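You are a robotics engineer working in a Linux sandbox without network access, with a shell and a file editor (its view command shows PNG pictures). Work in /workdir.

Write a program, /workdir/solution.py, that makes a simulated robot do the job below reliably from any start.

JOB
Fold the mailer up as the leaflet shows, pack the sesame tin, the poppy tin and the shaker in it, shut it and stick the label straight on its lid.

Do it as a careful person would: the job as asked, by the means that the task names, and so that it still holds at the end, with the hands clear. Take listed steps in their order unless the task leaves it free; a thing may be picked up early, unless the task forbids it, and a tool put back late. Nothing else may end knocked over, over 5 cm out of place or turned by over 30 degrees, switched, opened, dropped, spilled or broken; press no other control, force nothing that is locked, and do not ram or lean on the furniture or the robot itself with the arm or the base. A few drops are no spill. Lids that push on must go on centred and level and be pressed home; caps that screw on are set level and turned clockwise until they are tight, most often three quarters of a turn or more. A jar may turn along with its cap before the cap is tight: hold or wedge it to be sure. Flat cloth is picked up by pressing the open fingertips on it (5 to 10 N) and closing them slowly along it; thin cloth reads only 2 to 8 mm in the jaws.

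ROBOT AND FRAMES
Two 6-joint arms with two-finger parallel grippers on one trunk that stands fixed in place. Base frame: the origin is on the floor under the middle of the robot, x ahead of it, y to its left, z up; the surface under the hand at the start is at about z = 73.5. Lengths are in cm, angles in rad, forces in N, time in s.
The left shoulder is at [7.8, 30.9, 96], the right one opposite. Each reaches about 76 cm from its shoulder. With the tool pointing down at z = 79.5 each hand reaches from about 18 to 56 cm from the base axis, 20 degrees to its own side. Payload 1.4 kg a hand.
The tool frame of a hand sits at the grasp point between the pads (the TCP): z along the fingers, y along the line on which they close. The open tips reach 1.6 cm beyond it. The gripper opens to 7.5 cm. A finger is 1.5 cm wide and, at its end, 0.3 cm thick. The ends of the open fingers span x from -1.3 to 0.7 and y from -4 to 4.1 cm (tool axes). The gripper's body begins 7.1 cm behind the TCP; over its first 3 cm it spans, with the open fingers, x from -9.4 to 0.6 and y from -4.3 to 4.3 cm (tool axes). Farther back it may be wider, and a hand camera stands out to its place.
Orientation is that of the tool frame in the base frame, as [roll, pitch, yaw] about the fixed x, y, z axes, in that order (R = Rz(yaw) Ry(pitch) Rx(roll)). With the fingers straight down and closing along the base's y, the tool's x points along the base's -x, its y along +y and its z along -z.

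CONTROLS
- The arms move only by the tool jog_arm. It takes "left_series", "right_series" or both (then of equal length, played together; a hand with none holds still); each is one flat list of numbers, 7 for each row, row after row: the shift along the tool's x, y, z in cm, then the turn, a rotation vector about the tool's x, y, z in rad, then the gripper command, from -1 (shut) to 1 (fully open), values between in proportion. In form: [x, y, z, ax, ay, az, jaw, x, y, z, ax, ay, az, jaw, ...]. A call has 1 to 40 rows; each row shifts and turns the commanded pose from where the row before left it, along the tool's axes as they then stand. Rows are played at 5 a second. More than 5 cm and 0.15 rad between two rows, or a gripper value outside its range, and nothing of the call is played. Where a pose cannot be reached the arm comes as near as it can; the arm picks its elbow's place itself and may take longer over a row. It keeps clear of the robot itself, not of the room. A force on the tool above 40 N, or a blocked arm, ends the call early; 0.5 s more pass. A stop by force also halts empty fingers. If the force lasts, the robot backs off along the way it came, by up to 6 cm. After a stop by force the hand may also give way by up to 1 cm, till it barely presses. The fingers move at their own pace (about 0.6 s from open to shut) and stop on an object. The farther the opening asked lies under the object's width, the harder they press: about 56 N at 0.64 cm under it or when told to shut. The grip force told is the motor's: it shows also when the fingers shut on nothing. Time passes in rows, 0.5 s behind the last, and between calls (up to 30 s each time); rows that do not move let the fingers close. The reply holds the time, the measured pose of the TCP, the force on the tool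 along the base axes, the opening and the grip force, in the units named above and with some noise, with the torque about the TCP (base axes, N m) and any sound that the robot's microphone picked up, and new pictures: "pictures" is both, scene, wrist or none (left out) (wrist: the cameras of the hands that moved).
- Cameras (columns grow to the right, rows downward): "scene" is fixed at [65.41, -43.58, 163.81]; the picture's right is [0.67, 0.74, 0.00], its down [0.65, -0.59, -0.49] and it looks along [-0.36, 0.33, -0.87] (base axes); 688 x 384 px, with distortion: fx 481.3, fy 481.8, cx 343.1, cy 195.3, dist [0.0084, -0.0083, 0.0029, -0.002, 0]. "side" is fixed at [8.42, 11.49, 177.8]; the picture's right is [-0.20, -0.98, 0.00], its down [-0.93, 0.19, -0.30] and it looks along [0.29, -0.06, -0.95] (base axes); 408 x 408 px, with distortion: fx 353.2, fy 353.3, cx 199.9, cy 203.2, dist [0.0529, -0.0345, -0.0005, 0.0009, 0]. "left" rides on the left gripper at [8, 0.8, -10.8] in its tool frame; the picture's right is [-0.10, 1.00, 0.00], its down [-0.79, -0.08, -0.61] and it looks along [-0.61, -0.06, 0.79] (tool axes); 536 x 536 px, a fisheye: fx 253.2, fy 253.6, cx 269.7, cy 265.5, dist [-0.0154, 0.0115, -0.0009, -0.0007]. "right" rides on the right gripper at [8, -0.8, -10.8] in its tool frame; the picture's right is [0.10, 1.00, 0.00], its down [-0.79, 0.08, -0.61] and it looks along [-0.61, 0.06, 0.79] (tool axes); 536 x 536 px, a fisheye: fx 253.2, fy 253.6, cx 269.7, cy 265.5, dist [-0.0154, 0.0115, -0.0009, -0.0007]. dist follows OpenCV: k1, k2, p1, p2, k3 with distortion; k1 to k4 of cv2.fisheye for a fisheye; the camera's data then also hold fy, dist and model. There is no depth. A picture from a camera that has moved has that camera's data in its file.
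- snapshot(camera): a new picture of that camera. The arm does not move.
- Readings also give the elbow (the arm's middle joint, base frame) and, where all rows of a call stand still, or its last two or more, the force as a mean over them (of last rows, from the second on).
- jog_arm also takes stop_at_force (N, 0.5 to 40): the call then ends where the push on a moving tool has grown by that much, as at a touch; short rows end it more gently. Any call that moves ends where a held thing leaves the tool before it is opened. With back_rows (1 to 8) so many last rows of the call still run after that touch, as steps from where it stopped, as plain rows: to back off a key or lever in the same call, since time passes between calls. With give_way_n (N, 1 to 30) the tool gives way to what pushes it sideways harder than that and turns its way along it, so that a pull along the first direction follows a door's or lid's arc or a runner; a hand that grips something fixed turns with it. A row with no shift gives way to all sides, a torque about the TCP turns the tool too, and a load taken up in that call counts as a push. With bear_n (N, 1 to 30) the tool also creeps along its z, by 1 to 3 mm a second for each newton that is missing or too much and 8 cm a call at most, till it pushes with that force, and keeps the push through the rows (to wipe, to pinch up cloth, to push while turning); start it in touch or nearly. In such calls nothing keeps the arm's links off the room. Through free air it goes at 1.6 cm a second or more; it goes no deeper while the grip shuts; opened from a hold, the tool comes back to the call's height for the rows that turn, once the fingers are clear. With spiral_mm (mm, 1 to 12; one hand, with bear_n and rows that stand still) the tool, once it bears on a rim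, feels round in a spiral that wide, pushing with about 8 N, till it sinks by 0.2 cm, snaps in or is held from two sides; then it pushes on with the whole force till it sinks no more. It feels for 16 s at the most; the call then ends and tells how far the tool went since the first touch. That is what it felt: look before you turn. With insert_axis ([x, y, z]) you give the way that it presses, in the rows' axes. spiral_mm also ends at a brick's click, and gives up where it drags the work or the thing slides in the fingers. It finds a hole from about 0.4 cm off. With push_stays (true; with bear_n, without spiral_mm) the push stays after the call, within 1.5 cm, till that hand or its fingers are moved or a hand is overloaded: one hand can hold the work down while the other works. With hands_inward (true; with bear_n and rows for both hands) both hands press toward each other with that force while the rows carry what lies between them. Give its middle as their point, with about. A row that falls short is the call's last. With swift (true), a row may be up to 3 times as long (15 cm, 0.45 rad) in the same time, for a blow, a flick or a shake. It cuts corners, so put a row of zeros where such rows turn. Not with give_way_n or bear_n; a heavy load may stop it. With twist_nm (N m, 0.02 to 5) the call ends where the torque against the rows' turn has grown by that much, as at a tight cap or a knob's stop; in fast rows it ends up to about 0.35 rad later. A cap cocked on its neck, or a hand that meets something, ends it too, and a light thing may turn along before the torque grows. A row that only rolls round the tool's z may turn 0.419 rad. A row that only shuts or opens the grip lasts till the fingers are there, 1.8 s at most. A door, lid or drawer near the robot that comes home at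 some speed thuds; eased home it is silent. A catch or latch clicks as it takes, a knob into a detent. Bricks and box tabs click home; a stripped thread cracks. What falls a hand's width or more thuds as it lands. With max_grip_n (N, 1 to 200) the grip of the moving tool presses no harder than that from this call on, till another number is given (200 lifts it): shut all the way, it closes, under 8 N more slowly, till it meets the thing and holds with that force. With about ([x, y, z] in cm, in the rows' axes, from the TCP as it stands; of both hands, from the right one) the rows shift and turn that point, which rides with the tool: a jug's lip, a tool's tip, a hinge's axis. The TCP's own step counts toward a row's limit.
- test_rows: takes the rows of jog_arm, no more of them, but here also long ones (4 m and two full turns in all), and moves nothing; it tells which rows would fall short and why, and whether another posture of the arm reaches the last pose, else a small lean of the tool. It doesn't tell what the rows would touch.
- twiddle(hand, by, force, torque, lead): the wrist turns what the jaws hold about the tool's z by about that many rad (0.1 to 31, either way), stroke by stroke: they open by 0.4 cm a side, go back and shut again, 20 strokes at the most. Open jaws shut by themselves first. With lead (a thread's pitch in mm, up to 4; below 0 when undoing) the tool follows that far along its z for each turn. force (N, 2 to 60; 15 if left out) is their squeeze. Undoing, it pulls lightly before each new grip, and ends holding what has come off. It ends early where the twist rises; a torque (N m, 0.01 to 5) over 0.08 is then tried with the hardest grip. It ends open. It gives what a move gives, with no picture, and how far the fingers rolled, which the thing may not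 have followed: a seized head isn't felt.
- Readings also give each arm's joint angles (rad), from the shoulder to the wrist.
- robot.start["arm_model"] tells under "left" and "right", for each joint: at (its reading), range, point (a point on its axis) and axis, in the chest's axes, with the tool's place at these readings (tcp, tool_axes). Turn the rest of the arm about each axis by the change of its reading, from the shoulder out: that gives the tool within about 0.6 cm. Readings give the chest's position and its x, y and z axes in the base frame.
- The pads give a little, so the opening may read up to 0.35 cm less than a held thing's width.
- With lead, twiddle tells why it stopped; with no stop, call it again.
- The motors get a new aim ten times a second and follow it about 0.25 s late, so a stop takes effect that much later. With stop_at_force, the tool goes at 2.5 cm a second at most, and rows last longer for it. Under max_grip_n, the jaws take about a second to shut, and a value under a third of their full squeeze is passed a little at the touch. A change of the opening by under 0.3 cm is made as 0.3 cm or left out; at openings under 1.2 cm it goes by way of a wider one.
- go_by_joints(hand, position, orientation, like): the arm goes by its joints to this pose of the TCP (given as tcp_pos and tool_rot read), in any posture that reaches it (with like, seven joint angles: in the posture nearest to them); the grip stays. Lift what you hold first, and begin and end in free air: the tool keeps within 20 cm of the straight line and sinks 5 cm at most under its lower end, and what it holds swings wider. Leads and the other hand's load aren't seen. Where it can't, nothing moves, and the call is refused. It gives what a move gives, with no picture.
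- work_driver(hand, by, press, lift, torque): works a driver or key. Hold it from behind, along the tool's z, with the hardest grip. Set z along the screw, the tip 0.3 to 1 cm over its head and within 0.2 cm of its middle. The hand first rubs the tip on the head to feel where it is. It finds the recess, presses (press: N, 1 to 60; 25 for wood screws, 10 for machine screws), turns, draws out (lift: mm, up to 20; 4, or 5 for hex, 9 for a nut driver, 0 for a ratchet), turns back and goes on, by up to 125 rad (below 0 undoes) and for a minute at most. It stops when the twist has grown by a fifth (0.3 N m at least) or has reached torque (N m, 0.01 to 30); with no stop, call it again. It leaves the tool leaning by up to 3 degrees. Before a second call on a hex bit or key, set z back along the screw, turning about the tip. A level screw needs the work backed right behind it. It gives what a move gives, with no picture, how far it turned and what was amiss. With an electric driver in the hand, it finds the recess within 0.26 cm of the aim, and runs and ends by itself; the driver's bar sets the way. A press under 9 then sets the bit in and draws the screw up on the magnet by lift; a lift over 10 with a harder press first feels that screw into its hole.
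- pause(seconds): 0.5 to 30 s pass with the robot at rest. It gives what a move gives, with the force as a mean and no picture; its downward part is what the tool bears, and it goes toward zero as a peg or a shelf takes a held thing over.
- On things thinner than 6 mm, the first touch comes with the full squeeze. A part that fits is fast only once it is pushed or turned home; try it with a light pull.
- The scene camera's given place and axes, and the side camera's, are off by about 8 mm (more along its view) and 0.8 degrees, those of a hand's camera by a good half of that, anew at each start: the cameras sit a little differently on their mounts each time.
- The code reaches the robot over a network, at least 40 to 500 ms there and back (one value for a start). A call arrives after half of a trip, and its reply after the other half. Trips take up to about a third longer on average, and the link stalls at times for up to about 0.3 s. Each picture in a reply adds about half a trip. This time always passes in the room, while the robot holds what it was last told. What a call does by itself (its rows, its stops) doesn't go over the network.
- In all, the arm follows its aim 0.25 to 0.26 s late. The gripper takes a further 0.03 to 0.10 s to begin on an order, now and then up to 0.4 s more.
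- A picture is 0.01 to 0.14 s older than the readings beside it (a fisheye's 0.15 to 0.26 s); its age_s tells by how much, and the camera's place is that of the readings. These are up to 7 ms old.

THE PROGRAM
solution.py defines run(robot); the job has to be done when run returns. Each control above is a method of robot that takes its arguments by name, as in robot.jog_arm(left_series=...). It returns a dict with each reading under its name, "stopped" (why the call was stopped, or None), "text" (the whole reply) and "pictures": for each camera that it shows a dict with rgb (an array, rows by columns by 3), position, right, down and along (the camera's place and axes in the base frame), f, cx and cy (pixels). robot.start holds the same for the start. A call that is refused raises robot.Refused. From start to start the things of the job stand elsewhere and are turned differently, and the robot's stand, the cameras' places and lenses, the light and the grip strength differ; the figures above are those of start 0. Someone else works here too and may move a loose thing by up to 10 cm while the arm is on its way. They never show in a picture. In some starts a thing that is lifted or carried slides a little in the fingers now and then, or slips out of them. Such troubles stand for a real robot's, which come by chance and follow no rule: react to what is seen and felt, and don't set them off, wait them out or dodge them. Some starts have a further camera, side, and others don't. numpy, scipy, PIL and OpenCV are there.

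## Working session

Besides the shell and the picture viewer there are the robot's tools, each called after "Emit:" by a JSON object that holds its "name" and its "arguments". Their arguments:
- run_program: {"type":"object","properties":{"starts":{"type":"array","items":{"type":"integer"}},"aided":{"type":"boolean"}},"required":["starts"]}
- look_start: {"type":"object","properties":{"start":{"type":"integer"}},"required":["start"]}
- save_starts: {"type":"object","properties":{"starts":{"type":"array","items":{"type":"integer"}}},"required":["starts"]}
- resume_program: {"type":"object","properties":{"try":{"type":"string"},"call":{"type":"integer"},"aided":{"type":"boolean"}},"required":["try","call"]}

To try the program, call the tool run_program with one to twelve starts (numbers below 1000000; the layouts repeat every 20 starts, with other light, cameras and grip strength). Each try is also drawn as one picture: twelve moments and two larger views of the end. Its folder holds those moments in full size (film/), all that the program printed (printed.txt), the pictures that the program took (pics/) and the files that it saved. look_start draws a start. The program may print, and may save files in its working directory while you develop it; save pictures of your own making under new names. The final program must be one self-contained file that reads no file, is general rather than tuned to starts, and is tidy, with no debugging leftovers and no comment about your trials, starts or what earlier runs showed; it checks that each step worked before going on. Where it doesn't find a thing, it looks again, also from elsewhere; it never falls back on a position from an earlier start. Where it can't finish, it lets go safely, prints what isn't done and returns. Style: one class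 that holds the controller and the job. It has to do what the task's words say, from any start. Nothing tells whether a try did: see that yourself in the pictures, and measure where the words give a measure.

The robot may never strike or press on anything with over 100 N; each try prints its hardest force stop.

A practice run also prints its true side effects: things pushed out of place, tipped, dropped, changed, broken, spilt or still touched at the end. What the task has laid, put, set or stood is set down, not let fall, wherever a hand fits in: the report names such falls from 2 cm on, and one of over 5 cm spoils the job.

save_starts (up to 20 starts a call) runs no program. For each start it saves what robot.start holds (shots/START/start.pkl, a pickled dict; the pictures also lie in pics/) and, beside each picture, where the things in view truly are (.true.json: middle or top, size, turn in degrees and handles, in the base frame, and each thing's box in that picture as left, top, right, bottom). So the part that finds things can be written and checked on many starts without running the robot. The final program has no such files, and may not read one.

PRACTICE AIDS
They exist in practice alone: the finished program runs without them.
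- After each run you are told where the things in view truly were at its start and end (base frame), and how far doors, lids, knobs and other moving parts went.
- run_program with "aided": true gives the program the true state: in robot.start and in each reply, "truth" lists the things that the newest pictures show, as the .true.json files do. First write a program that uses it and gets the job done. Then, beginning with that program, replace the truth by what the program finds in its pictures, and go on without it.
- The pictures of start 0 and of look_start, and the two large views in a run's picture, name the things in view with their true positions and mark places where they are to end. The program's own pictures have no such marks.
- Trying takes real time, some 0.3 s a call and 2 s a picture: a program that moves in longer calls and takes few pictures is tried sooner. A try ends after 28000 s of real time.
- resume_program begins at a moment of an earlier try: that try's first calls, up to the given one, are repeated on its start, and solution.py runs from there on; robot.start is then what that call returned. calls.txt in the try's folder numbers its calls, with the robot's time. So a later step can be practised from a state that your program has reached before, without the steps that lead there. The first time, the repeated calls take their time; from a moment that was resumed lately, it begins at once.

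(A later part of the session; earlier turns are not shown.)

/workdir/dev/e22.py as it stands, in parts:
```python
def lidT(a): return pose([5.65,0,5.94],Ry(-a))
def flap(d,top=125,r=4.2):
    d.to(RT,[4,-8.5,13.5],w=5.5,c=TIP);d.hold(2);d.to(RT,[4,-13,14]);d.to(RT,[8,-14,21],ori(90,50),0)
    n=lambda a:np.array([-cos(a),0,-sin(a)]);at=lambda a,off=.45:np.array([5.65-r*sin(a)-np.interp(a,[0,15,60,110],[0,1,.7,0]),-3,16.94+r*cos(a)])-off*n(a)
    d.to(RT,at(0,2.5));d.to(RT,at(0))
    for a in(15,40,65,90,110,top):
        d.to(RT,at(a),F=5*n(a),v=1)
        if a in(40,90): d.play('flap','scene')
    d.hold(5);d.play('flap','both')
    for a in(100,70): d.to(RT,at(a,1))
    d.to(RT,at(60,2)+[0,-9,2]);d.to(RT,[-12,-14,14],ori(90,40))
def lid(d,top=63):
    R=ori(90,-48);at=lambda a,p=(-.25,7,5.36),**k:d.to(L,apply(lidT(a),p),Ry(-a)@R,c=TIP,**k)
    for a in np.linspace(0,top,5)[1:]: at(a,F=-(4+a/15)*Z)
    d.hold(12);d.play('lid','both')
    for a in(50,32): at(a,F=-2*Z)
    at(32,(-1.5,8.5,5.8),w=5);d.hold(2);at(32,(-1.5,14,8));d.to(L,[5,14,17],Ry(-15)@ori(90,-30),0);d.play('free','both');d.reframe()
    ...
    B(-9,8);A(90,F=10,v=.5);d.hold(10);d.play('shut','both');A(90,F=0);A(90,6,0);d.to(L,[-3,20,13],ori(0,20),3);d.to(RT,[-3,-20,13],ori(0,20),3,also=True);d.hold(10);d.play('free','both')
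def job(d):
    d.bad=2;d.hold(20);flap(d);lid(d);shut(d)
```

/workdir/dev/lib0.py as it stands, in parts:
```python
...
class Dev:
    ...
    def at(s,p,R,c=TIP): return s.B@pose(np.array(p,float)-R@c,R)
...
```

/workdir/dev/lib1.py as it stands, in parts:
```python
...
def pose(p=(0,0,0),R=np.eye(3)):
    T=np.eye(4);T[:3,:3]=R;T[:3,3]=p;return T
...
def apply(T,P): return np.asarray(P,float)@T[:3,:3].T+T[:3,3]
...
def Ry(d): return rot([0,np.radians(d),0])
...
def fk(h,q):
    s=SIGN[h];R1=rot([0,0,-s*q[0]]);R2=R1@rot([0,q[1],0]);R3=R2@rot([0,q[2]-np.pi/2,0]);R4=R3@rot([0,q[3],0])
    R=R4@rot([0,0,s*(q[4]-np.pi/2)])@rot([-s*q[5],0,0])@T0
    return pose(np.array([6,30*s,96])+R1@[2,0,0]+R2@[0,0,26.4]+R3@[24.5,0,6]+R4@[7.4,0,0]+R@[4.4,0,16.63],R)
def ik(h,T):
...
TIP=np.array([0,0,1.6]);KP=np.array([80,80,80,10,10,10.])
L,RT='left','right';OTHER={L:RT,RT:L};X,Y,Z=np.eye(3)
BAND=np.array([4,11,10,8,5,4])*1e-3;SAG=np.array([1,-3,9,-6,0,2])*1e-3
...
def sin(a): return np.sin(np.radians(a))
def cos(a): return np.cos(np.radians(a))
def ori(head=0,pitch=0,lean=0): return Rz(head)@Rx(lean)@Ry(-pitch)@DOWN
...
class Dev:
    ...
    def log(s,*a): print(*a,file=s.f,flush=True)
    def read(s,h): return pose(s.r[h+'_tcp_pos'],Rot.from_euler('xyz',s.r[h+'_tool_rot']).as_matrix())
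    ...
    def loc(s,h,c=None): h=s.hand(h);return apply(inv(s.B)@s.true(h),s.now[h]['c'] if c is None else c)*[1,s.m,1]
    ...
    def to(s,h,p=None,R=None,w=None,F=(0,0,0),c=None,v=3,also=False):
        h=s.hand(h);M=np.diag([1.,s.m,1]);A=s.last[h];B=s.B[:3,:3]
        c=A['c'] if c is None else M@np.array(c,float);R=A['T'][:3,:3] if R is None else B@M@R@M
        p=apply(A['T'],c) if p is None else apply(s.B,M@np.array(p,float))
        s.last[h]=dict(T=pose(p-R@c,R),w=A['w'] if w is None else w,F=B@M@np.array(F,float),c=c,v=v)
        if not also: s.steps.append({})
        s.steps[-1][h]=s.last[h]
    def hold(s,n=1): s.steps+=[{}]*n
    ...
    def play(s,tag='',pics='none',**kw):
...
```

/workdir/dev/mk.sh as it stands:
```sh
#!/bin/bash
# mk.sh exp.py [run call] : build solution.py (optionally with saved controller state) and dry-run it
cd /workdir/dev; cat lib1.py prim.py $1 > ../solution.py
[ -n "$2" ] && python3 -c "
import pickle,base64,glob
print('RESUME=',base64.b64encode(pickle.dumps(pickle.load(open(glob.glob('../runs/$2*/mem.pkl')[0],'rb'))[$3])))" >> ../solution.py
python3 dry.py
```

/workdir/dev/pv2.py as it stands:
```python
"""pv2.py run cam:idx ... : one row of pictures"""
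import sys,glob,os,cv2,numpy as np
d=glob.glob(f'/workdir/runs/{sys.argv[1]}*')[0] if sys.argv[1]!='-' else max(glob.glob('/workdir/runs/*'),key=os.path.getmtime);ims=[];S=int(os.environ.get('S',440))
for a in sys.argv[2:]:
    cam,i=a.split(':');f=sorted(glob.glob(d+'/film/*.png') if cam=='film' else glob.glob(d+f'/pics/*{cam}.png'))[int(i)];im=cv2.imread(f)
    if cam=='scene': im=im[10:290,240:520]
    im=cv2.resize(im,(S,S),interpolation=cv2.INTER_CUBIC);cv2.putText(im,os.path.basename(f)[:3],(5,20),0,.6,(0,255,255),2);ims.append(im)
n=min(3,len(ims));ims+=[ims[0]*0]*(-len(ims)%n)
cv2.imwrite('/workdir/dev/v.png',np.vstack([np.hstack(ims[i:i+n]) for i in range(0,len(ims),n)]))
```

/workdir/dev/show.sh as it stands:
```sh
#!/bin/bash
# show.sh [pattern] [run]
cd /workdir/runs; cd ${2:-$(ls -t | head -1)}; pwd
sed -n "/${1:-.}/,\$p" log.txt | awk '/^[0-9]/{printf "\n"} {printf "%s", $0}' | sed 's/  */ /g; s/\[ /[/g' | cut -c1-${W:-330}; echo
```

View /workdir/dev/v.png

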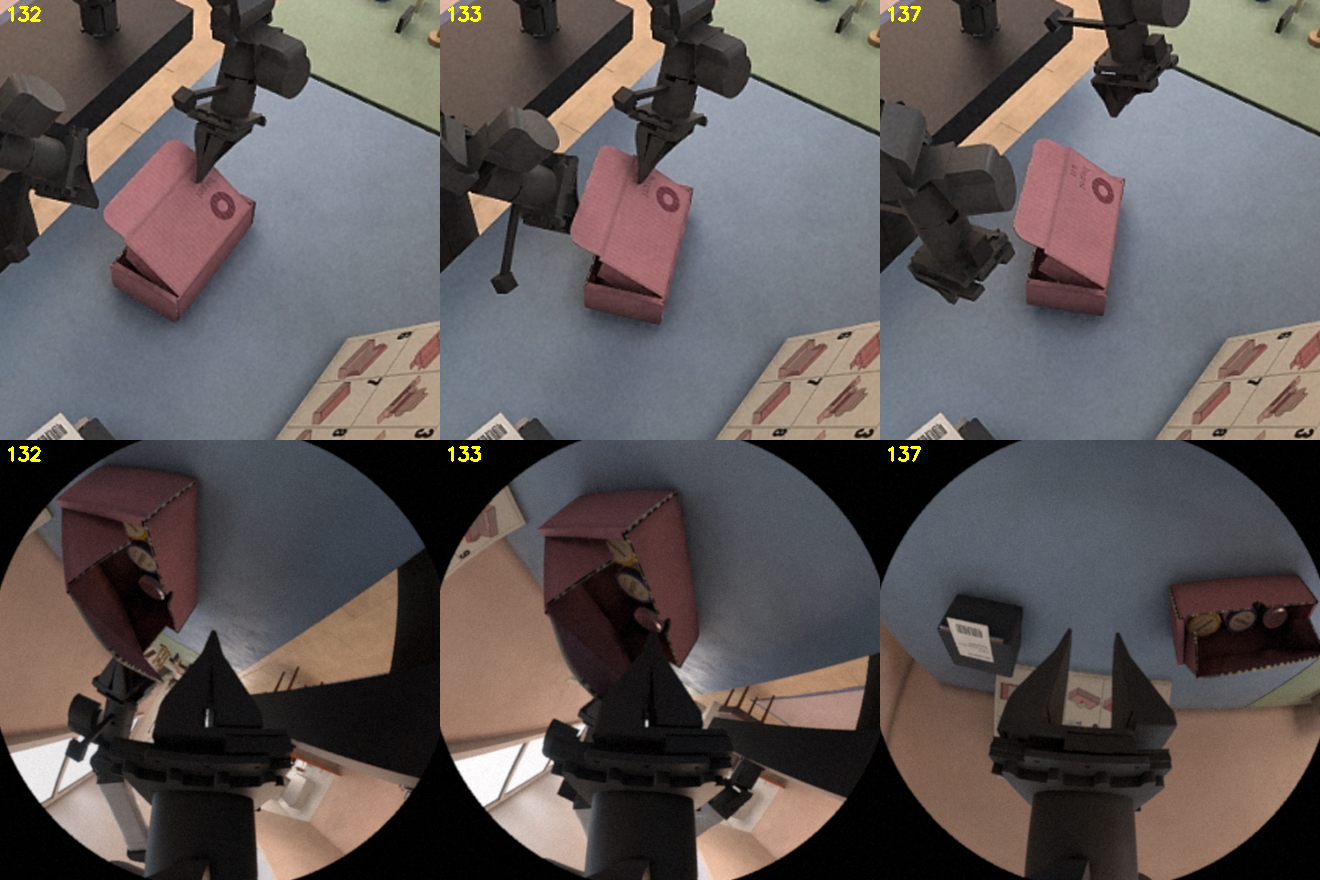

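```bash
cd /workdir/dev; cat > t3.py <<'E'
import sys,glob
from lib1 import *
np.set_printoptions(precision=2)
K=pickle.load(open(glob.glob(f'../runs/{sys.argv[1]}*/keep.pkl')[0],'rb'));h=sys.argv[2]
for n,tag,r,cmd in K:
    if str(n) not in sys.argv[3:]: continue
    T=pose(r[h+'_tcp_pos'],Rot.from_euler('xyz',r[h+'_tool_rot']).as_matrix());q=ik(h,T)[0];e=ik(h,cmd[h])[0]-q-SAG
    p=apply(T,TIP);J=np.array([(apply(fk(h,q+x*1e-4),TIP)-p)*100 for x in np.eye(6)])
    F=np.linalg.lstsq(J/(KP*BAND)[:,None],e/BAND,rcond=None)[0]
    print(n,tag,'tau',KP*e,'F',F,'res/band',(e-J@F/KP)/BAND)
E
python3 t3.py 051 right 87 88 89 93; python3 t3.py 051 left 87 88 89 92 95;python3 t3.py 050 right 84 85;python3 t3.py 050 left 80 81; python3 pv2.py - scene:0 scene:1 scene:2 right:0 left:0 film:6; ls ../runs/051*/pics ../runs/051*/film
```

```text
87 flap tau [ 2.12  1.59  1.77  1.45 -0.44  0.35] F [-6.   -0.32 -3.44] res/band [ 0.56 -0.2  -0.95 -0.4   0.62  1.94]
88 flap tau [1.43 4.35 2.45 1.24 0.06 0.16] F [-2.52  1.49 -7.86] res/band [-0.03  0.54 -0.98  0.05  0.03  0.23]
89 flap tau [0.36 3.57 1.54 0.75 0.16 0.07] F [-0.9   0.53 -5.24] res/band [-0.49  1.05 -0.63  0.02 -0.25 -0.03]
93 flapin tau [-0.57  0.52 -2.26 -0.39  0.01 -0.08] F [ 2.98  2.7  -2.26] res/band [-1.48  0.12 -1.84  0.43 -0.62 -0.33]
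87 flap tau [ 0.16  4.51  1.1  -0.14  1.6   0.67] F [  3.68  -2.42 -10.77] res/band [-0.57  1.11  0.21  7.56  0.95 14.13]
88 flap tau [ 0.13  4.44  1.26 -0.17  1.59  0.66] F [  3.76  -2.37 -10.73] res/band [-0.58  1.06  0.45  7.36  0.91 13.83]
89 flap tau [ 0.12  4.59  0.94 -0.11  1.61  0.57] F [  3.09  -1.99 -10.59] res/band [-0.48  1.2  -0.17  6.61  0.78 12.22]
92 half tau [ 0.06  0.32  0.33  0.29  0.1  -0.03] F [-1.01  0.51 -0.72] res/band [ 0.1  -0.04 -0.31  0.29  0.02  0.61]
95 in tau [-0.21  2.82  1.05  0.76  0.43 -0.14] F [-2.4   1.65 -3.07] res/band [-0.48  1.65 -0.92  0.07 -0.17 -0.07]
84 sweep tau [ 1.08 -0.09  0.27  0.13 -0.22  0.18] F [-1.48  1.59 -0.46] res/band [ 0.3  -0.42 -0.21 -1.07  0.46  2.91]
85 sweep tau [ 0.4   0.7  -1.42 -0.24 -0.1   0.07] F [0.44 1.36 0.21] res/band [-0.01  0.98 -1.35 -0.66  0.3   2.3 ]
80 sweep tau [ 0.34 -0.11  0.56  0.79 -0.05 -0.15] F [-4.52  0.4   1.49] res/band [ 0.06 -0.07 -0.63  0.55  0.17  0.89]
81 sweep tau [ 1.51 -0.1  -0.04  0.25 -0.26  0.  ] F [-1.02 -3.46 -0.01] res/band [ 0.09 -0.27 -0.57  0.54  0.15  0.82]
../runs/051_start16/film:
00_317s.png
01_336s.png
02_360s.png
03_361s.png
04_364s.png
05_372s.png
06_379s.png
07_382s.png
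08_383s.png
09_384s.png
10_395s.png
11_395s.png

../runs/051_start16/pics:
126_right.json
126_right.png
126_scene.json
126_scene.png
127_scene.json
127_scene.png
128_scene.json
128_scene.png
129_right.json
129_right.png
129_scene.json
129_scene.png
130_left.json
130_left.png
130_right.json
130_right.png
130_scene.json
130_scene.png
131_left.json
131_left.png
131_scene.json
131_scene.png
132_left.json
132_left.png
132_right.json
132_right.png
132_scene.json
132_scene.png
133_right.json
133_right.png
133_scene.json
133_scene.png
134_left.json
134_left.png
134_right.json
134_right.png
134_scene.json
134_scene.png
135_left.json
135_left.png
135_right.json
135_right.png
135_scene.json
135_scene.png
136_left.json
136_left.png
136_right.json
136_right.png
136_scene.json
136_scene.png
137_left.json
137_left.png
137_right.json
137_right.png
137_scene.json
137_scene.png
```

View /workdir/dev/v.png

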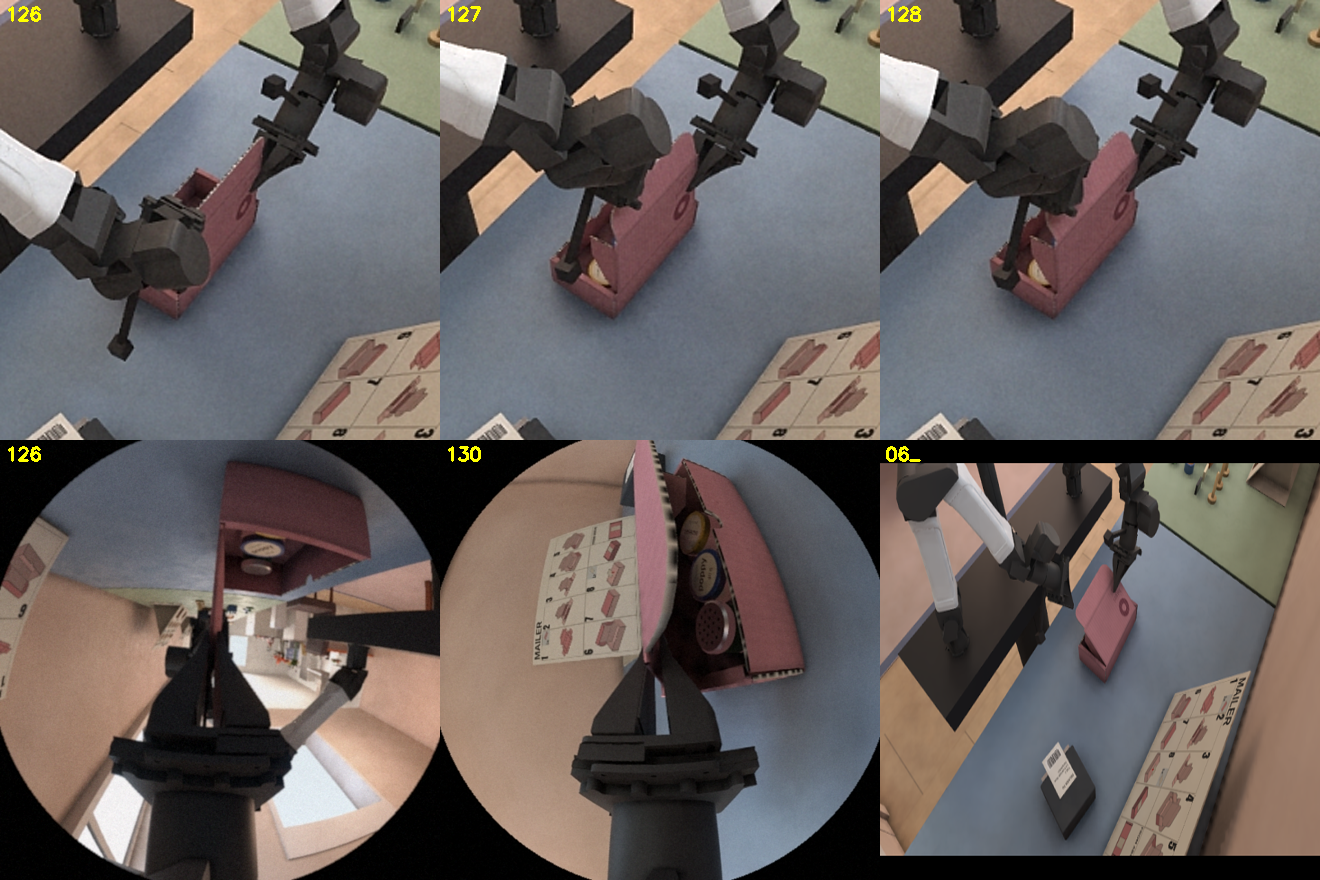

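```bash
cd /workdir/dev
python3 - <<'E'
s=open('e22.py').read()
a=s.index("    n=lambda a:");b=s.index("    d.hold(5);d.play('flap'")
s=s[:a]+'''    H=np.array([5.35,-3,16.94]);n=lambda a:np.array([-cos(a),0,-sin(a)]);at=lambda a,off=.45:H+r*n(a-90)-off*n(a)
    d.to(RT,at(0,2.5));d.to(RT,at(0));a=0;F=6
    for k in range(10):
        b=min(top,a+25);d.to(RT,at(b),F=F*n(b-10),v=1);d.play('flap','scene');p=d.loc(RT)
        F=np.clip(F+1.2*(at(b)-p)@n(b),3,12);a=np.degrees(np.arctan2(H[0]-p[0],p[2]-H[2]))+6;d.log('a',round(a),'r',np.linalg.norm((p-H)[::2]).round(1),'F',F.round(1))
        if a>top-8: break
'''+s[b:]
s=s.replace("def job(d):","def chk(d,n,lo):\n    if d.ang.get(n,999)<lo and hasattr(d.robot,'test_rows'): raise Stop\ndef job(d):").replace("flap(d);lid(d)","flap(d);chk(d,'TF',100);lid(d)")
open('e22.py','w').write(s)
E
./mk.sh e22.py 050 86
```

```text
calls 14 time 46
```

Emit:
{"name": "resume_program", "arguments": {"try": "050_start16", "call": 86, "aided": true}}

```text
start 16: the program ran to its end; ended at 365 s after 6 calls; force stops 0; side effects: gift box lid is still touched; gift box left dust is still touched; gift box flap is still touched; picture: runs/052_start16/film.png
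truly, at the start (base frame, cm): mailer middle [28.3, -1.7, 73.6], turned -89.0 degrees; sesame tin middle [66.3, 25.2, 74.7], turned -146.0 degrees; mailer inside top [28.7, -1.7, 73.8], turned -89.0 degrees; poppy tin middle [54.9, 18.0, 74.7], turned -46.0 degrees; shaker middle [45.6, 27.9, 75.2], turned 151.0 degrees; label middle [48.3, -29.9, 81.0], turned -102.0 degrees; mailer left inner wall middle [27.8, 18.5, 73.6], turned to 0.0 degrees (shut 90.0, open 0.0); mailer left wall top middle [27.9, 15.3, 73.6], turned to 0.0 degrees (shut 90.0, open 0.0); mailer left back ear middle [36.4, 11.5, 73.6], turned to 0.0 degrees (shut 90.0, open 0.0); mailer left outer wall middle [28.0, 12.1, 73.6], turned to 0.0 degrees (shut 90.0, open 0.0); mailer left lid wing middle [45.0, 10.5, 73.6], turned to 0.0 degrees (shut 90.0, open 0.0); mailer right outer wall middle [28.6, -15.4, 73.6], turned to 0.0 degrees (shut 90.0, open 0.0); mailer right front ear middle [20.2, -14.9, 73.6], turned to -0.0 degrees (shut 90.0, open 0.0); mailer front wall middle [19.8, -1.9, 73.6], turned to -0.0 degrees (shut 90.0, open 0.0); mailer right wall top middle [28.7, -18.7, 73.6], turned to 0.0 degrees (shut 90.0, open 0.0); mailer left front ear middle [19.6, 11.1, 73.6], turned to -0.0 degrees (shut 90.0, open 0.0)
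truly, at the end (base frame, cm): mailer middle [40.5, 6.9, 73.6], turned -89.0 degrees; sesame tin middle [41.3, 1.0, 75.0], turned 132.0 degrees; mailer inside top [40.9, 6.9, 73.8], turned -89.0 degrees; poppy tin middle [41.0, 7.2, 75.0], turned -120.0 degrees; shaker middle [40.4, 12.9, 75.5], turned 64.0 degrees; label middle [48.3, -29.9, 81.0], turned -102.0 degrees; mailer left lid wing middle [45.6, 14.6, 85.0], turned to 172.0 degrees (shut 90.0, open 0.0); mailer right lid wing middle [44.1, -2.3, 85.0], turned to 100.5 degrees (shut 90.0, open 0.0); mailer lid middle [46.0, 7.0, 84.9], turned to 0.4 degrees (shut 90.0, open 0.0); mailer left wall top middle [40.4, 17.4, 79.5], turned to 84.4 degrees (shut 90.0, open 0.0); mailer right wall top middle [40.7, -3.6, 79.5], turned to 85.8 degrees (shut 90.0, open 0.0); mailer tuck flap middle [44.3, 7.0, 92.4], turned to 38.0 degrees (shut 90.0, open 0.0); mailer left inner wall middle [40.4, 17.0, 76.7], turned to 94.9 degrees (shut 90.0, open 0.0); mailer left outer wall middle [40.4, 17.8, 76.6], turned to 89.5 degrees (shut 90.0, open 0.0); mailer right inner wall middle [40.7, -3.2, 76.6], turned to 93.4 degrees (shut 90.0, open 0.0); mailer right outer wall middle [40.7, -3.9, 76.6], turned to 89.5 degrees (shut 90.0, open 0.0)
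truly, parts that move: mailer left inner wall turns from 90 (shut) to 0 (open) degrees: 0 at the start, 0 to 94.9 on the way, 94.9 at the end; mailer left wall top turns from 90 (shut) to 0 (open) degrees: 0 at the start, 0 to 84.4 on the way, 84.4 at the end; mailer left back ear turns from 90 (shut) to 0 (open) degrees: 0 at the start, 0 to 0 on the way, 0 at the end; mailer left outer wall turns from 90 (shut) to 0 (open) degrees: 0 at the start, 0 to 89.5 on the way, 89.5 at the end; mailer left lid wing turns from 90 (shut) to 0 (open) degrees: 0 at the start, 0 to 172 on the way, 172 at the end; mailer right outer wall turns from 90 (shut) to 0 (open) degrees: 0 at the start, 0 to 89.5 on the way, 89.5 at the end; mailer right front ear turns from 90 (shut) to 0 (open) degrees: -0 at the start, -0 to -0 on the way, -0 at the end; mailer front wall turns from 90 (shut) to 0 (open) degrees: -0 at the start, -0 to 90.4 on the way, 90.4 at the end
```

```bash
cd /workdir/dev; ./show.sh; python3 pv2.py - scene:-6 scene:-5 scene:-1 right:-6 right:-5 right:-1 || python3 pv2.py - scene:-2 scene:-1 right:-1
```

```text
/workdir/runs/052_start16

87 flap t 359 r [3.7 -3.1 20.9] e [-0.3 -0.1 -0.1] F [13 2 5] w 0.0 BW=91 L=4 M=[40.2,7.1,73.6]-1/0 RLW=100 TF=14a 29 r 4.3 F 5.6
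88 flap t 360 r [3.6 -3.1 20.8] e [1.4 -0.1 1. ] F [9 0 7] w 0.0 a 30 r 4.2 F 7.6
89 flap t 361 r [3.1 -3. 20.4] e [0.9 0. 0.6] F [4 -1 6] w 0.0 TF=24a 39 r 4.1 F 8.9
90 flap t 362 r [0.3 -3.1 18.5] e [-1.4 -0.1 -0.6] F [0 -2 7] w 0.0 TF=72a 78 r 5.3 F 7.5
91 flap t 363 r [-0.9 -5.3 12.5] e [-2.1 -2.3 -3.9] F [-7 -3 1] w 0.0 L=0 M=[40.5,6.9,73.6]1/0 TF=38a 131 r 7.7 F 3.5
92 flap t 365 l [5.1 6.6 11.2] e [-0.4 -0.1 -0.1] F [0 2 10] w 0.5 
Traceback (most recent call last):
  File "/workdir/dev/pv2.py", line 5, in <module>
    cam,i=a.split(':');f=sorted(glob.glob(d+'/film/*.png') if cam=='film' else glob.glob(d+f'/pics/*{cam}.png'))[int(i)];im=cv2.imread(f)
                         ~~~~~~~~~~~~~~~~~~~~~~~~~~~~~~~~~~~~~~~~~~~~~~~~~~~~~~~~~~~~~~~~~~~~~~~~~~~~~~~~~~~~~~~^^^^^^^^
IndexError: list index out of range
```

View /workdir/dev/v.png

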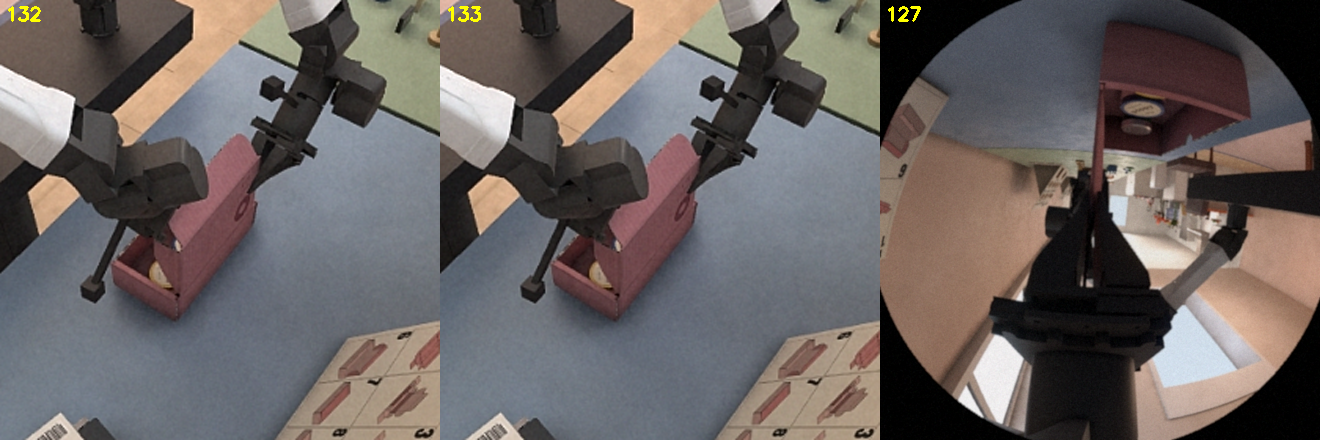

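```bash
cd /workdir/dev; cat > f3.py <<'E'
from lib1 import *
for cx,cy in((38,8),(42,2),(42,8),(42,14),(45,8)):
  for t in(30,45,60,75,90):
   for hd in(90,):
    row=[]
    for a in(0,30,50,70,90,110,130):
        T=pose([cx+5.65,cy,73.5+16.94],Ry(-a));R=Ry(-a)@ori(hd,t);q,m=ik(RT,pose(apply(T,[0,-6.5,3])-R@TIP,R));row.append('%5.2f'%m)
    print(cx,cy,t,*row,q)
E
python3 f3.py
```

```text
38 8 30  0.44  1.13  0.84  0.60 -0.13 -0.67 -0.90 [ 0.9  1.5  1.9 -2.4  1.8 -2.1]
38 8 45  0.78  1.01  0.69  0.45 -0.21 -0.67 -0.87 [ 0.8  1.4  2.1 -2.4  1.4 -2. ]
38 8 60  0.64  0.87  0.61  0.31 -0.23 -0.60 -0.79 [ 0.6  1.3  2.2 -2.3  1.1 -2. ]
38 8 75  0.42  0.58  0.58  0.20 -0.17 -0.44 -0.59 [ 0.5  1.2  2.3 -2.1  0.7 -2.1]
38 8 90  0.30  0.27  0.16  0.04 -0.06 -0.13 -0.21 [ 0.4  1.   2.3 -1.7  0.4 -2.3]
42 2 30  0.34  0.99  0.78  0.51 -0.20 -0.73 -0.94 [ 0.7  1.5  2.  -2.5  1.6 -2. ]
42 2 45  0.60  0.94  0.68  0.45 -0.25 -0.71 -0.91 [ 0.5  1.4  2.1 -2.4  1.2 -1.9]
42 2 60  0.55  0.71  0.65  0.36 -0.22 -0.62 -0.82 [ 0.4  1.3  2.1 -2.4  0.9 -1.9]
42 2 75  0.30  0.41  0.47  0.29 -0.13 -0.44 -0.63 [ 0.3  1.2  2.2 -2.2  0.5 -1.9]
42 2 90  0.14  0.15  0.16  0.10  0.00 -0.06 -0.21 [ 0.2  1.   2.2 -1.6  0.2 -2.3]
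42 8 30  0.13  1.08  0.96  0.67 -0.05 -0.56 -0.79 [ 0.8  1.5  1.8 -2.3  1.7 -2.1]
42 8 45  0.52  1.04  0.82  0.51 -0.12 -0.55 -0.76 [ 0.7  1.4  2.  -2.3  1.4 -2. ]
42 8 60  0.62  0.83  0.76  0.39 -0.12 -0.48 -0.67 [ 0.5  1.3  2.1 -2.2  1.  -2. ]
42 8 75  0.40  0.54  0.62  0.30 -0.05 -0.31 -0.47 [ 0.4  1.2  2.1 -2.   0.7 -2. ]
42 8 90  0.27  0.30  0.26  0.15  0.06  0.00 -0.21 [ 0.4  1.   2.1 -1.5  0.4 -2.3]
42 14 30 -0.15  0.96  1.03  0.78  0.11 -0.39 -0.61 [ 0.9  1.5  1.6 -2.1  1.8 -2.1]
42 14 45  0.29  1.12  0.97  0.59  0.03 -0.38 -0.59 [ 0.8  1.4  1.8 -2.1  1.5 -2.1]
42 14 60  0.69  0.94  0.91  0.46  0.01 -0.32 -0.50 [ 0.7  1.3  1.9 -2.   1.1 -2. ]
42 14 75  0.50  0.66  0.67  0.35  0.05 -0.18 -0.31 [ 0.6  1.2  2.  -1.8  0.8 -2.1]
42 14 90  0.40  0.42  0.32  0.22  0.14  0.09 -0.21 [ 0.5  1.   2.  -1.5  0.5 -2.3]
45 8 30 -0.11  1.05  0.94  0.70  0.01 -0.48 -0.70 [ 0.7  1.5  1.7 -2.2  1.7 -2. ]
45 8 45  0.26  1.01  0.89  0.55 -0.04 -0.46 -0.67 [ 0.6  1.4  1.9 -2.2  1.3 -2. ]
45 8 60  0.60  0.80  0.88  0.45 -0.03 -0.39 -0.57 [ 0.5  1.3  2.  -2.1  1.  -2. ]
45 8 75  0.38  0.51  0.59  0.37  0.03 -0.22 -0.37 [ 0.4  1.2  2.  -1.9  0.6 -2. ]
45 8 90  0.25  0.28  0.29  0.23  0.15  0.09 -0.21 [ 0.3  1.   2.  -1.4  0.3 -2.3]
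```

```bash
cd /workdir/dev; python3 - <<'E'
s=open('e22.py').read()
a=s.index("def flap(");b=s.index("def lid(")
s=s[:a]+'''def flap(d,top=125):
    R=ori(90,45);T=lambda a:pose([5.65,-2,16.94],Ry(-a))
    d.to(RT,[4,-8.5,13.5],w=5.5,c=TIP);d.hold(2);d.to(RT,[4,-13,14]);d.to(RT,[5.65,-13,20],R,4);d.to(RT,apply(T(0),[0,0,3]));d.hold();d.to(RT,w=0);d.hold(2)
    for a in(20,45,68): d.to(RT,apply(T(a),[0,0,3]),Ry(-a)@R)
    d.play('twist','scene')
    for a,w in((66,3),(80,4.5),(100,4.5),(top,4.5)):
        d.to(RT,apply(T(a),[.2,0,3.5]),w=w,c=[0,-w/2,1.6],F=4.5*Ry(-a)@-X,v=.8)
        if a==100: d.play('flap','scene')
    d.hold(5);d.play('flap','both');chk(d,'TF',100)
    for a in(100,70): d.to(RT,apply(T(a),[.8,0,3.5]))
    d.to(RT,apply(T(68),[0,-5,9]));d.to(RT,[-12,-12,14],Ry(-25)@ori(90,40),0,c=TIP)
'''+s[b:]
s=s.replace("flap(d);chk(d,'TF',100);","flap(d);")
open('e22.py','w').write(s)
E
./mk.sh e22.py 050 86
```

```text
calls 12 time 47
```

Emit:
{"name": "resume_program", "arguments": {"try": "050_start16", "call": 86, "aided": true}}

```text
start 16: the program ran to its end; ended at 367 s after 4 calls; force stops 0; side effects: gift box lid is still touched; gift box flap is still touched; gift box left dust is still touched; picture: runs/053_start16/film.png
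truly, at the start (base frame, cm): mailer middle [28.3, -1.7, 73.6], turned -89.0 degrees; sesame tin middle [66.3, 25.2, 74.7], turned -146.0 degrees; mailer inside top [28.7, -1.7, 73.8], turned -89.0 degrees; poppy tin middle [54.9, 18.0, 74.7], turned -46.0 degrees; shaker middle [45.6, 27.9, 75.2], turned 151.0 degrees; label middle [48.3, -29.9, 81.0], turned -102.0 degrees; mailer left inner wall middle [27.8, 18.5, 73.6], turned to 0.0 degrees (shut 90.0, open 0.0); mailer left wall top middle [27.9, 15.3, 73.6], turned to 0.0 degrees (shut 90.0, open 0.0); mailer left back ear middle [36.4, 11.5, 73.6], turned to 0.0 degrees (shut 90.0, open 0.0); mailer left outer wall middle [28.0, 12.1, 73.6], turned to 0.0 degrees (shut 90.0, open 0.0); mailer left lid wing middle [45.0, 10.5, 73.6], turned to 0.0 degrees (shut 90.0, open 0.0); mailer right outer wall middle [28.6, -15.4, 73.6], turned to 0.0 degrees (shut 90.0, open 0.0); mailer right front ear middle [20.2, -14.9, 73.6], turned to -0.0 degrees (shut 90.0, open 0.0); mailer front wall middle [19.8, -1.9, 73.6], turned to -0.0 degrees (shut 90.0, open 0.0); mailer right wall top middle [28.7, -18.7, 73.6], turned to 0.0 degrees (shut 90.0, open 0.0); mailer left front ear middle [19.6, 11.1, 73.6], turned to -0.0 degrees (shut 90.0, open 0.0)
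truly, at the end (base frame, cm): mailer middle [40.6, 7.0, 73.7], turned -89.0 degrees; sesame tin middle [41.4, 1.1, 75.0], turned 132.0 degrees; mailer inside top [41.0, 7.0, 73.8], turned -89.0 degrees; poppy tin middle [41.1, 7.3, 75.0], turned -119.0 degrees; shaker middle [40.4, 13.0, 75.5], turned 65.0 degrees; label middle [48.3, -29.9, 81.0], turned -102.0 degrees; mailer left lid wing middle [45.6, 14.7, 85.0], turned to 172.0 degrees (shut 90.0, open 0.0); mailer tuck flap middle [43.5, 7.0, 91.2], turned to 70.5 degrees (shut 90.0, open 0.0); mailer lid middle [46.1, 7.1, 84.9], turned to 1.8 degrees (shut 90.0, open 0.0); mailer right lid wing middle [44.2, -2.3, 85.0], turned to 100.5 degrees (shut 90.0, open 0.0); mailer left wall top middle [40.4, 17.5, 79.5], turned to 84.4 degrees (shut 90.0, open 0.0); mailer left inner wall middle [40.4, 17.1, 76.7], turned to 94.9 degrees (shut 90.0, open 0.0); mailer left outer wall middle [40.4, 17.8, 76.6], turned to 89.5 degrees (shut 90.0, open 0.0); mailer right wall top middle [40.8, -3.6, 79.5], turned to 85.8 degrees (shut 90.0, open 0.0); mailer back wall middle [46.2, 7.1, 76.6], turned to 89.9 degrees (shut 90.0, open 0.0); mailer left front ear middle [37.2, 17.4, 76.4], turned to 89.5 degrees (shut 90.0, open 0.0)
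truly, parts that move: mailer left inner wall turns from 90 (shut) to 0 (open) degrees: 0 at the start, 0 to 94.9 on the way, 94.9 at the end; mailer left wall top turns from 90 (shut) to 0 (open) degrees: 0 at the start, 0 to 84.4 on the way, 84.4 at the end; mailer left back ear turns from 90 (shut) to 0 (open) degrees: 0 at the start, 0 to 0 on the way, 0 at the end; mailer left outer wall turns from 90 (shut) to 0 (open) degrees: 0 at the start, 0 to 89.5 on the way, 89.5 at the end; mailer left lid wing turns from 90 (shut) to 0 (open) degrees: 0 at the start, 0 to 172 on the way, 172 at the end; mailer right outer wall turns from 90 (shut) to 0 (open) degrees: 0 at the start, 0 to 0 on the way, 0 at the end; mailer right front ear turns from 90 (shut) to 0 (open) degrees: -0 at the start, -0 to -0 on the way, -0 at the end; mailer front wall turns from 90 (shut) to 0 (open) degrees: -0 at the start, -0 to 90.4 on the way, 90.4 at the end
```

```bash
cd /workdir/dev; ./show.sh; python3 pv2.py - scene:-6 scene:-5 scene:-1 right:-6 right:-5 right:-1 2>/dev/null || python3 pv2.py - scene:-2 scene:-1 right:-1
```

```text
/workdir/runs/053_start16

87 twist t 360 r [5.5 -2. 20. ] e [0.1 -0. 0.1] F [11 6 4] w 0.2 M=[40.5,7.2,73.6]1/0 RLW=100 TF=7
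88 twist t 363 r [2.8 -2.1 18.1] e [-0.1 -0.1 0. ] F [3 2 4] w 0.2 L=2 M=[40.6,7.0,73.6]1/0 TF=66
89 flap t 365 r [2.4 -2.2 18.3] e [0.2 -0.2 1.7] F [0 0 8] w 4.6 M=[40.6,7.0,73.7]1/0 TF=70
90 flap t 367 r [3.3 -2.2 18.1] e [0.6 -0.2 3. ] F [-2 0 7] w 4.6 
```

View /workdir/dev/v.png

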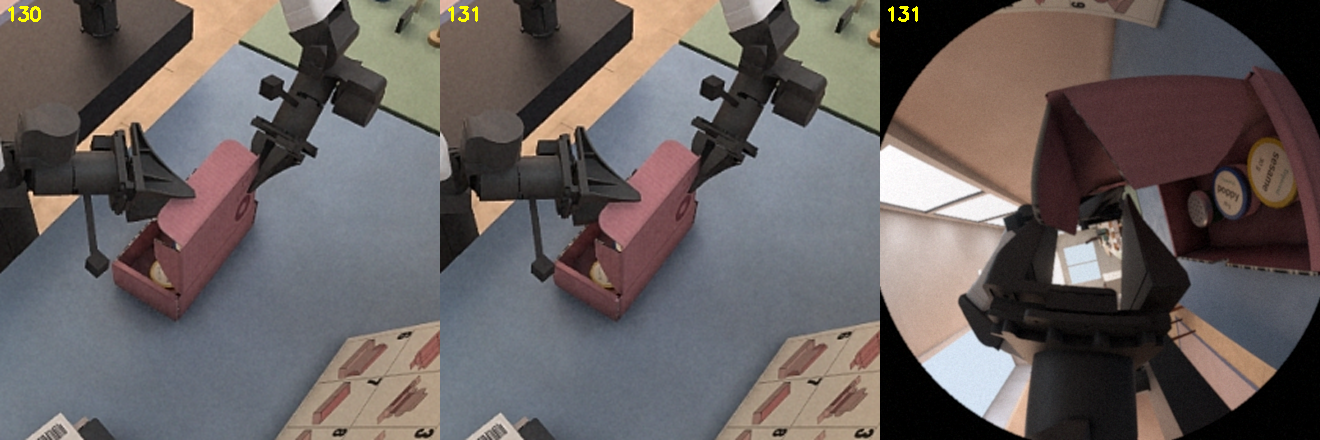

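```bash
cd /workdir/dev; python3 - <<'E'
s=open('e22.py').read()
s=s.replace("    for a,w in((66,3),(80,4.5),(100,4.5),(top,4.5)):","    d.to(RT,apply(T(58),[.2,0,3.2]),w=3,c=[0,-1.5,1.6]);d.to(RT,apply(T(55),[.2,0,4.3]))\n    for a,w in((70,4.5),(85,4.5),(100,4.5),(top,4.5)):").replace("[.2,0,3.5]),w=w,c=[0,-w/2,1.6],F=4.5*","[.2,0,4.3]),w=w,c=[0,-w/2,1.6],F=6*").replace("[.8,0,3.5]","[.8,0,4.3]")
open('e22.py','w').write(s)
E
./mk.sh e22.py 050 86
```

```text
calls 12 time 48
```

Emit:
{"name": "resume_program", "arguments": {"try": "050_start16", "call": 86, "aided": true}}

```text
start 16: the program ran to its end; ended at 399 s after 12 calls; force stops 0; side effects: none; picture: runs/054_start16/film.png
truly, at the start (base frame, cm): mailer middle [28.3, -1.7, 73.6], turned -89.0 degrees; sesame tin middle [66.3, 25.2, 74.7], turned -146.0 degrees; mailer inside top [28.7, -1.7, 73.8], turned -89.0 degrees; poppy tin middle [54.9, 18.0, 74.7], turned -46.0 degrees; shaker middle [45.6, 27.9, 75.2], turned 151.0 degrees; label middle [48.3, -29.9, 81.0], turned -102.0 degrees; mailer left inner wall middle [27.8, 18.5, 73.6], turned to 0.0 degrees (shut 90.0, open 0.0); mailer left wall top middle [27.9, 15.3, 73.6], turned to 0.0 degrees (shut 90.0, open 0.0); mailer left back ear middle [36.4, 11.5, 73.6], turned to 0.0 degrees (shut 90.0, open 0.0); mailer left outer wall middle [28.0, 12.1, 73.6], turned to 0.0 degrees (shut 90.0, open 0.0); mailer left lid wing middle [45.0, 10.5, 73.6], turned to 0.0 degrees (shut 90.0, open 0.0); mailer right outer wall middle [28.6, -15.4, 73.6], turned to 0.0 degrees (shut 90.0, open 0.0); mailer right front ear middle [20.2, -14.9, 73.6], turned to -0.0 degrees (shut 90.0, open 0.0); mailer front wall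 middle [19.8, -1.9, 73.6], turned to -0.0 degrees (shut 90.0, open 0.0); mailer right wall top middle [28.7, -18.7, 73.6], turned to 0.0 degrees (shut 90.0, open 0.0); mailer left front ear middle [19.6, 11.1, 73.6], turned to -0.0 degrees (shut 90.0, open 0.0)
truly, at the end (base frame, cm): mailer middle [42.6, 8.1, 73.6], turned -69.0 degrees; sesame tin middle [45.4, 2.8, 75.0], turned 153.0 degrees; mailer inside top [43.0, 8.3, 73.8], turned -69.0 degrees; poppy tin middle [42.8, 8.7, 75.0], turned -99.0 degrees; shaker middle [40.1, 13.9, 75.5], turned 85.0 degrees; label middle [48.3, -29.9, 81.0], turned -102.0 degrees; mailer left lid wing middle [39.1, 16.7, 81.2], turned to 102.8 degrees (shut 90.0, open 0.0); mailer left wall top middle [38.7, 17.9, 79.5], turned to 84.4 degrees (shut 90.0, open 0.0); mailer left outer wall middle [38.6, 18.2, 76.6], turned to 89.6 degrees (shut 90.0, open 0.0); mailer left inner wall middle [38.9, 17.6, 76.7], turned to 94.9 degrees (shut 90.0, open 0.0); mailer right lid wing middle [45.8, -0.6, 81.2], turned to 100.3 degrees (shut 90.0, open 0.0); mailer right front ear middle [43.5, -2.8, 76.4], turned to 89.5 degrees (shut 90.0, open 0.0); mailer right wall top middle [46.4, -1.7, 79.5], turned to 85.8 degrees (shut 90.0, open 0.0); mailer right outer wall middle [46.6, -2.0, 76.6], turned to 89.5 degrees (shut 90.0, open 0.0); mailer right inner wall middle [46.3, -1.3, 76.6], turned to 93.4 degrees (shut 90.0, open 0.0); mailer tuck flap middle [37.3, 6.1, 85.5], turned to 51.2 degrees (shut 90.0, open 0.0)
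truly, parts that move: mailer left inner wall turns from 90 (shut) to 0 (open) degrees: 0 at the start, 0 to 94.9 on the way, 94.9 at the end; mailer left wall top turns from 90 (shut) to 0 (open) degrees: 0 at the start, 0 to 84.4 on the way, 84.4 at the end; mailer left back ear turns from 90 (shut) to 0 (open) degrees: 0 at the start, 0 to 89.5 on the way, 89.5 at the end; mailer left outer wall turns from 90 (shut) to 0 (open) degrees: 0 at the start, 0 to 89.6 on the way, 89.6 at the end; mailer left lid wing turns from 90 (shut) to 0 (open) degrees: 0 at the start, 0 to 172 on the way, 102.8 at the end; mailer right outer wall turns from 90 (shut) to 0 (open) degrees: 0 at the start, 0 to 89.5 on the way, 89.5 at the end; mailer right front ear turns from 90 (shut) to 0 (open) degrees: -0 at the start, -0 to 89.5 on the way, 89.5 at the end; mailer front wall turns from 90 (shut) to 0 (open) degrees: -0 at the start, -0 to 91.3 on the way, 91.3 at the end
```

```bash
cd /workdir/dev; ./show.sh; python3 pv2.py - scene:-6 scene:-5 scene:-1 right:-6 right:-5 right:-1 2>/dev/null || python3 pv2.py - scene:-2 scene:-1 right:-1
```

```text
/workdir/runs/054_start16

87 twist t 360 r [5.4 -1.9 20. ] e [0.1 0.1 0.1] F [12 8 3] w 0.2 M=[40.6,7.2,73.6]1/0 RLW=100 TF=6
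88 twist t 363 r [2.8 -2.1 18.1] e [-0.1 -0.1 0. ] F [2 2 5] w 0.2 L=1 M=[40.6,7.0,73.7]1/0 TF=67
89 flap t 366 r [1.1 -2.6 15.3] e [-0.3 -0.6 -1.1] F [-1 1 8] w 4.5 L=2 TF=116
90 flap t 368 r [2.1 -2.7 15.3] e [0.1 -0.7 0.7] F [-4 -1 7] w 4.5 L=5 M=[41.0,6.8,74.0]3/4
91 lid t 376 l [0.7 6.8 8.1] e [-0.1 -0.2 -0. ] F [1 -2 6] w 0.5 r [-12.1 -12. 14.1] e [-0.1 -0. 0.1] F [0 0 -1] w 0.0 BW=91 L=63 M=[40.7,6.9,73.7]2/0 TF=64
92 free t 379 l [4.9 13.9 17. ] e [-0.1 -0.1 0. ] F [-7 -1 -1] w 0.0 L=32 LLW=104 M=[40.9,6.9,73.6]3/0
93 half t 383 l [-1.4 5.4 10.8] e [0. 0.4 -0.7] F [2 0 2] w 0.0 r [-12.2 -4.2 9.4] e [-0.2 -0.2 -0.1] F [0 -1 0] w 0.0 L=56 LLW=103
94 flapin t 386 r [-2.7 -4.4 9.6] e [1.9 -0.4 1.2] F [0 3 -1] w 0.0 L=59 M=[43.1,8.1,73.6]19/0 TF=76
95 enter t 387 l [-1.9 5.3 9.9] e [0.3 0.3 -0.5] F [2 0 5] w 0.0 r [-2.8 -4.3 8.7] e [2.1 -0.3 1.3] F [-1 -1 2] w 0.0 L=65 M=[43.2,8.1,73.6]20/0 TF=74
96 in t 388 l [-3.5 5.7 7.2] e [-0.6 0.7 -1.5] F [0 0 4] w 0.0 r [-4.1 -4.3 7.4] e [1.2 -0.3 0.5] F [1 0 2] w 0.0 L=83 M=[42.6,8.5,73.6]20/0 TF=64
97 shut t 392 l [-3.8 5.6 6.4] e [-0.4 0.6 0.1] F [-2 3 18] w 0.0 r [-9.2 -4. 7.8] e [-0.2 0. -0.2] F [2 1 -2] w 0.0 FW=91 L=87 TF=41
98 free t 399 l [-3.2 20. 12.8] e [-0.2 -0. -0.2] F [2 0 0] w 2.8 r [-3.1 -20.1 12.8] e [-0.1 -0.1 -0.2] F [-2 0 0] w 3.0 M=[42.6,8.1,73.6]21/0 TF=51
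```

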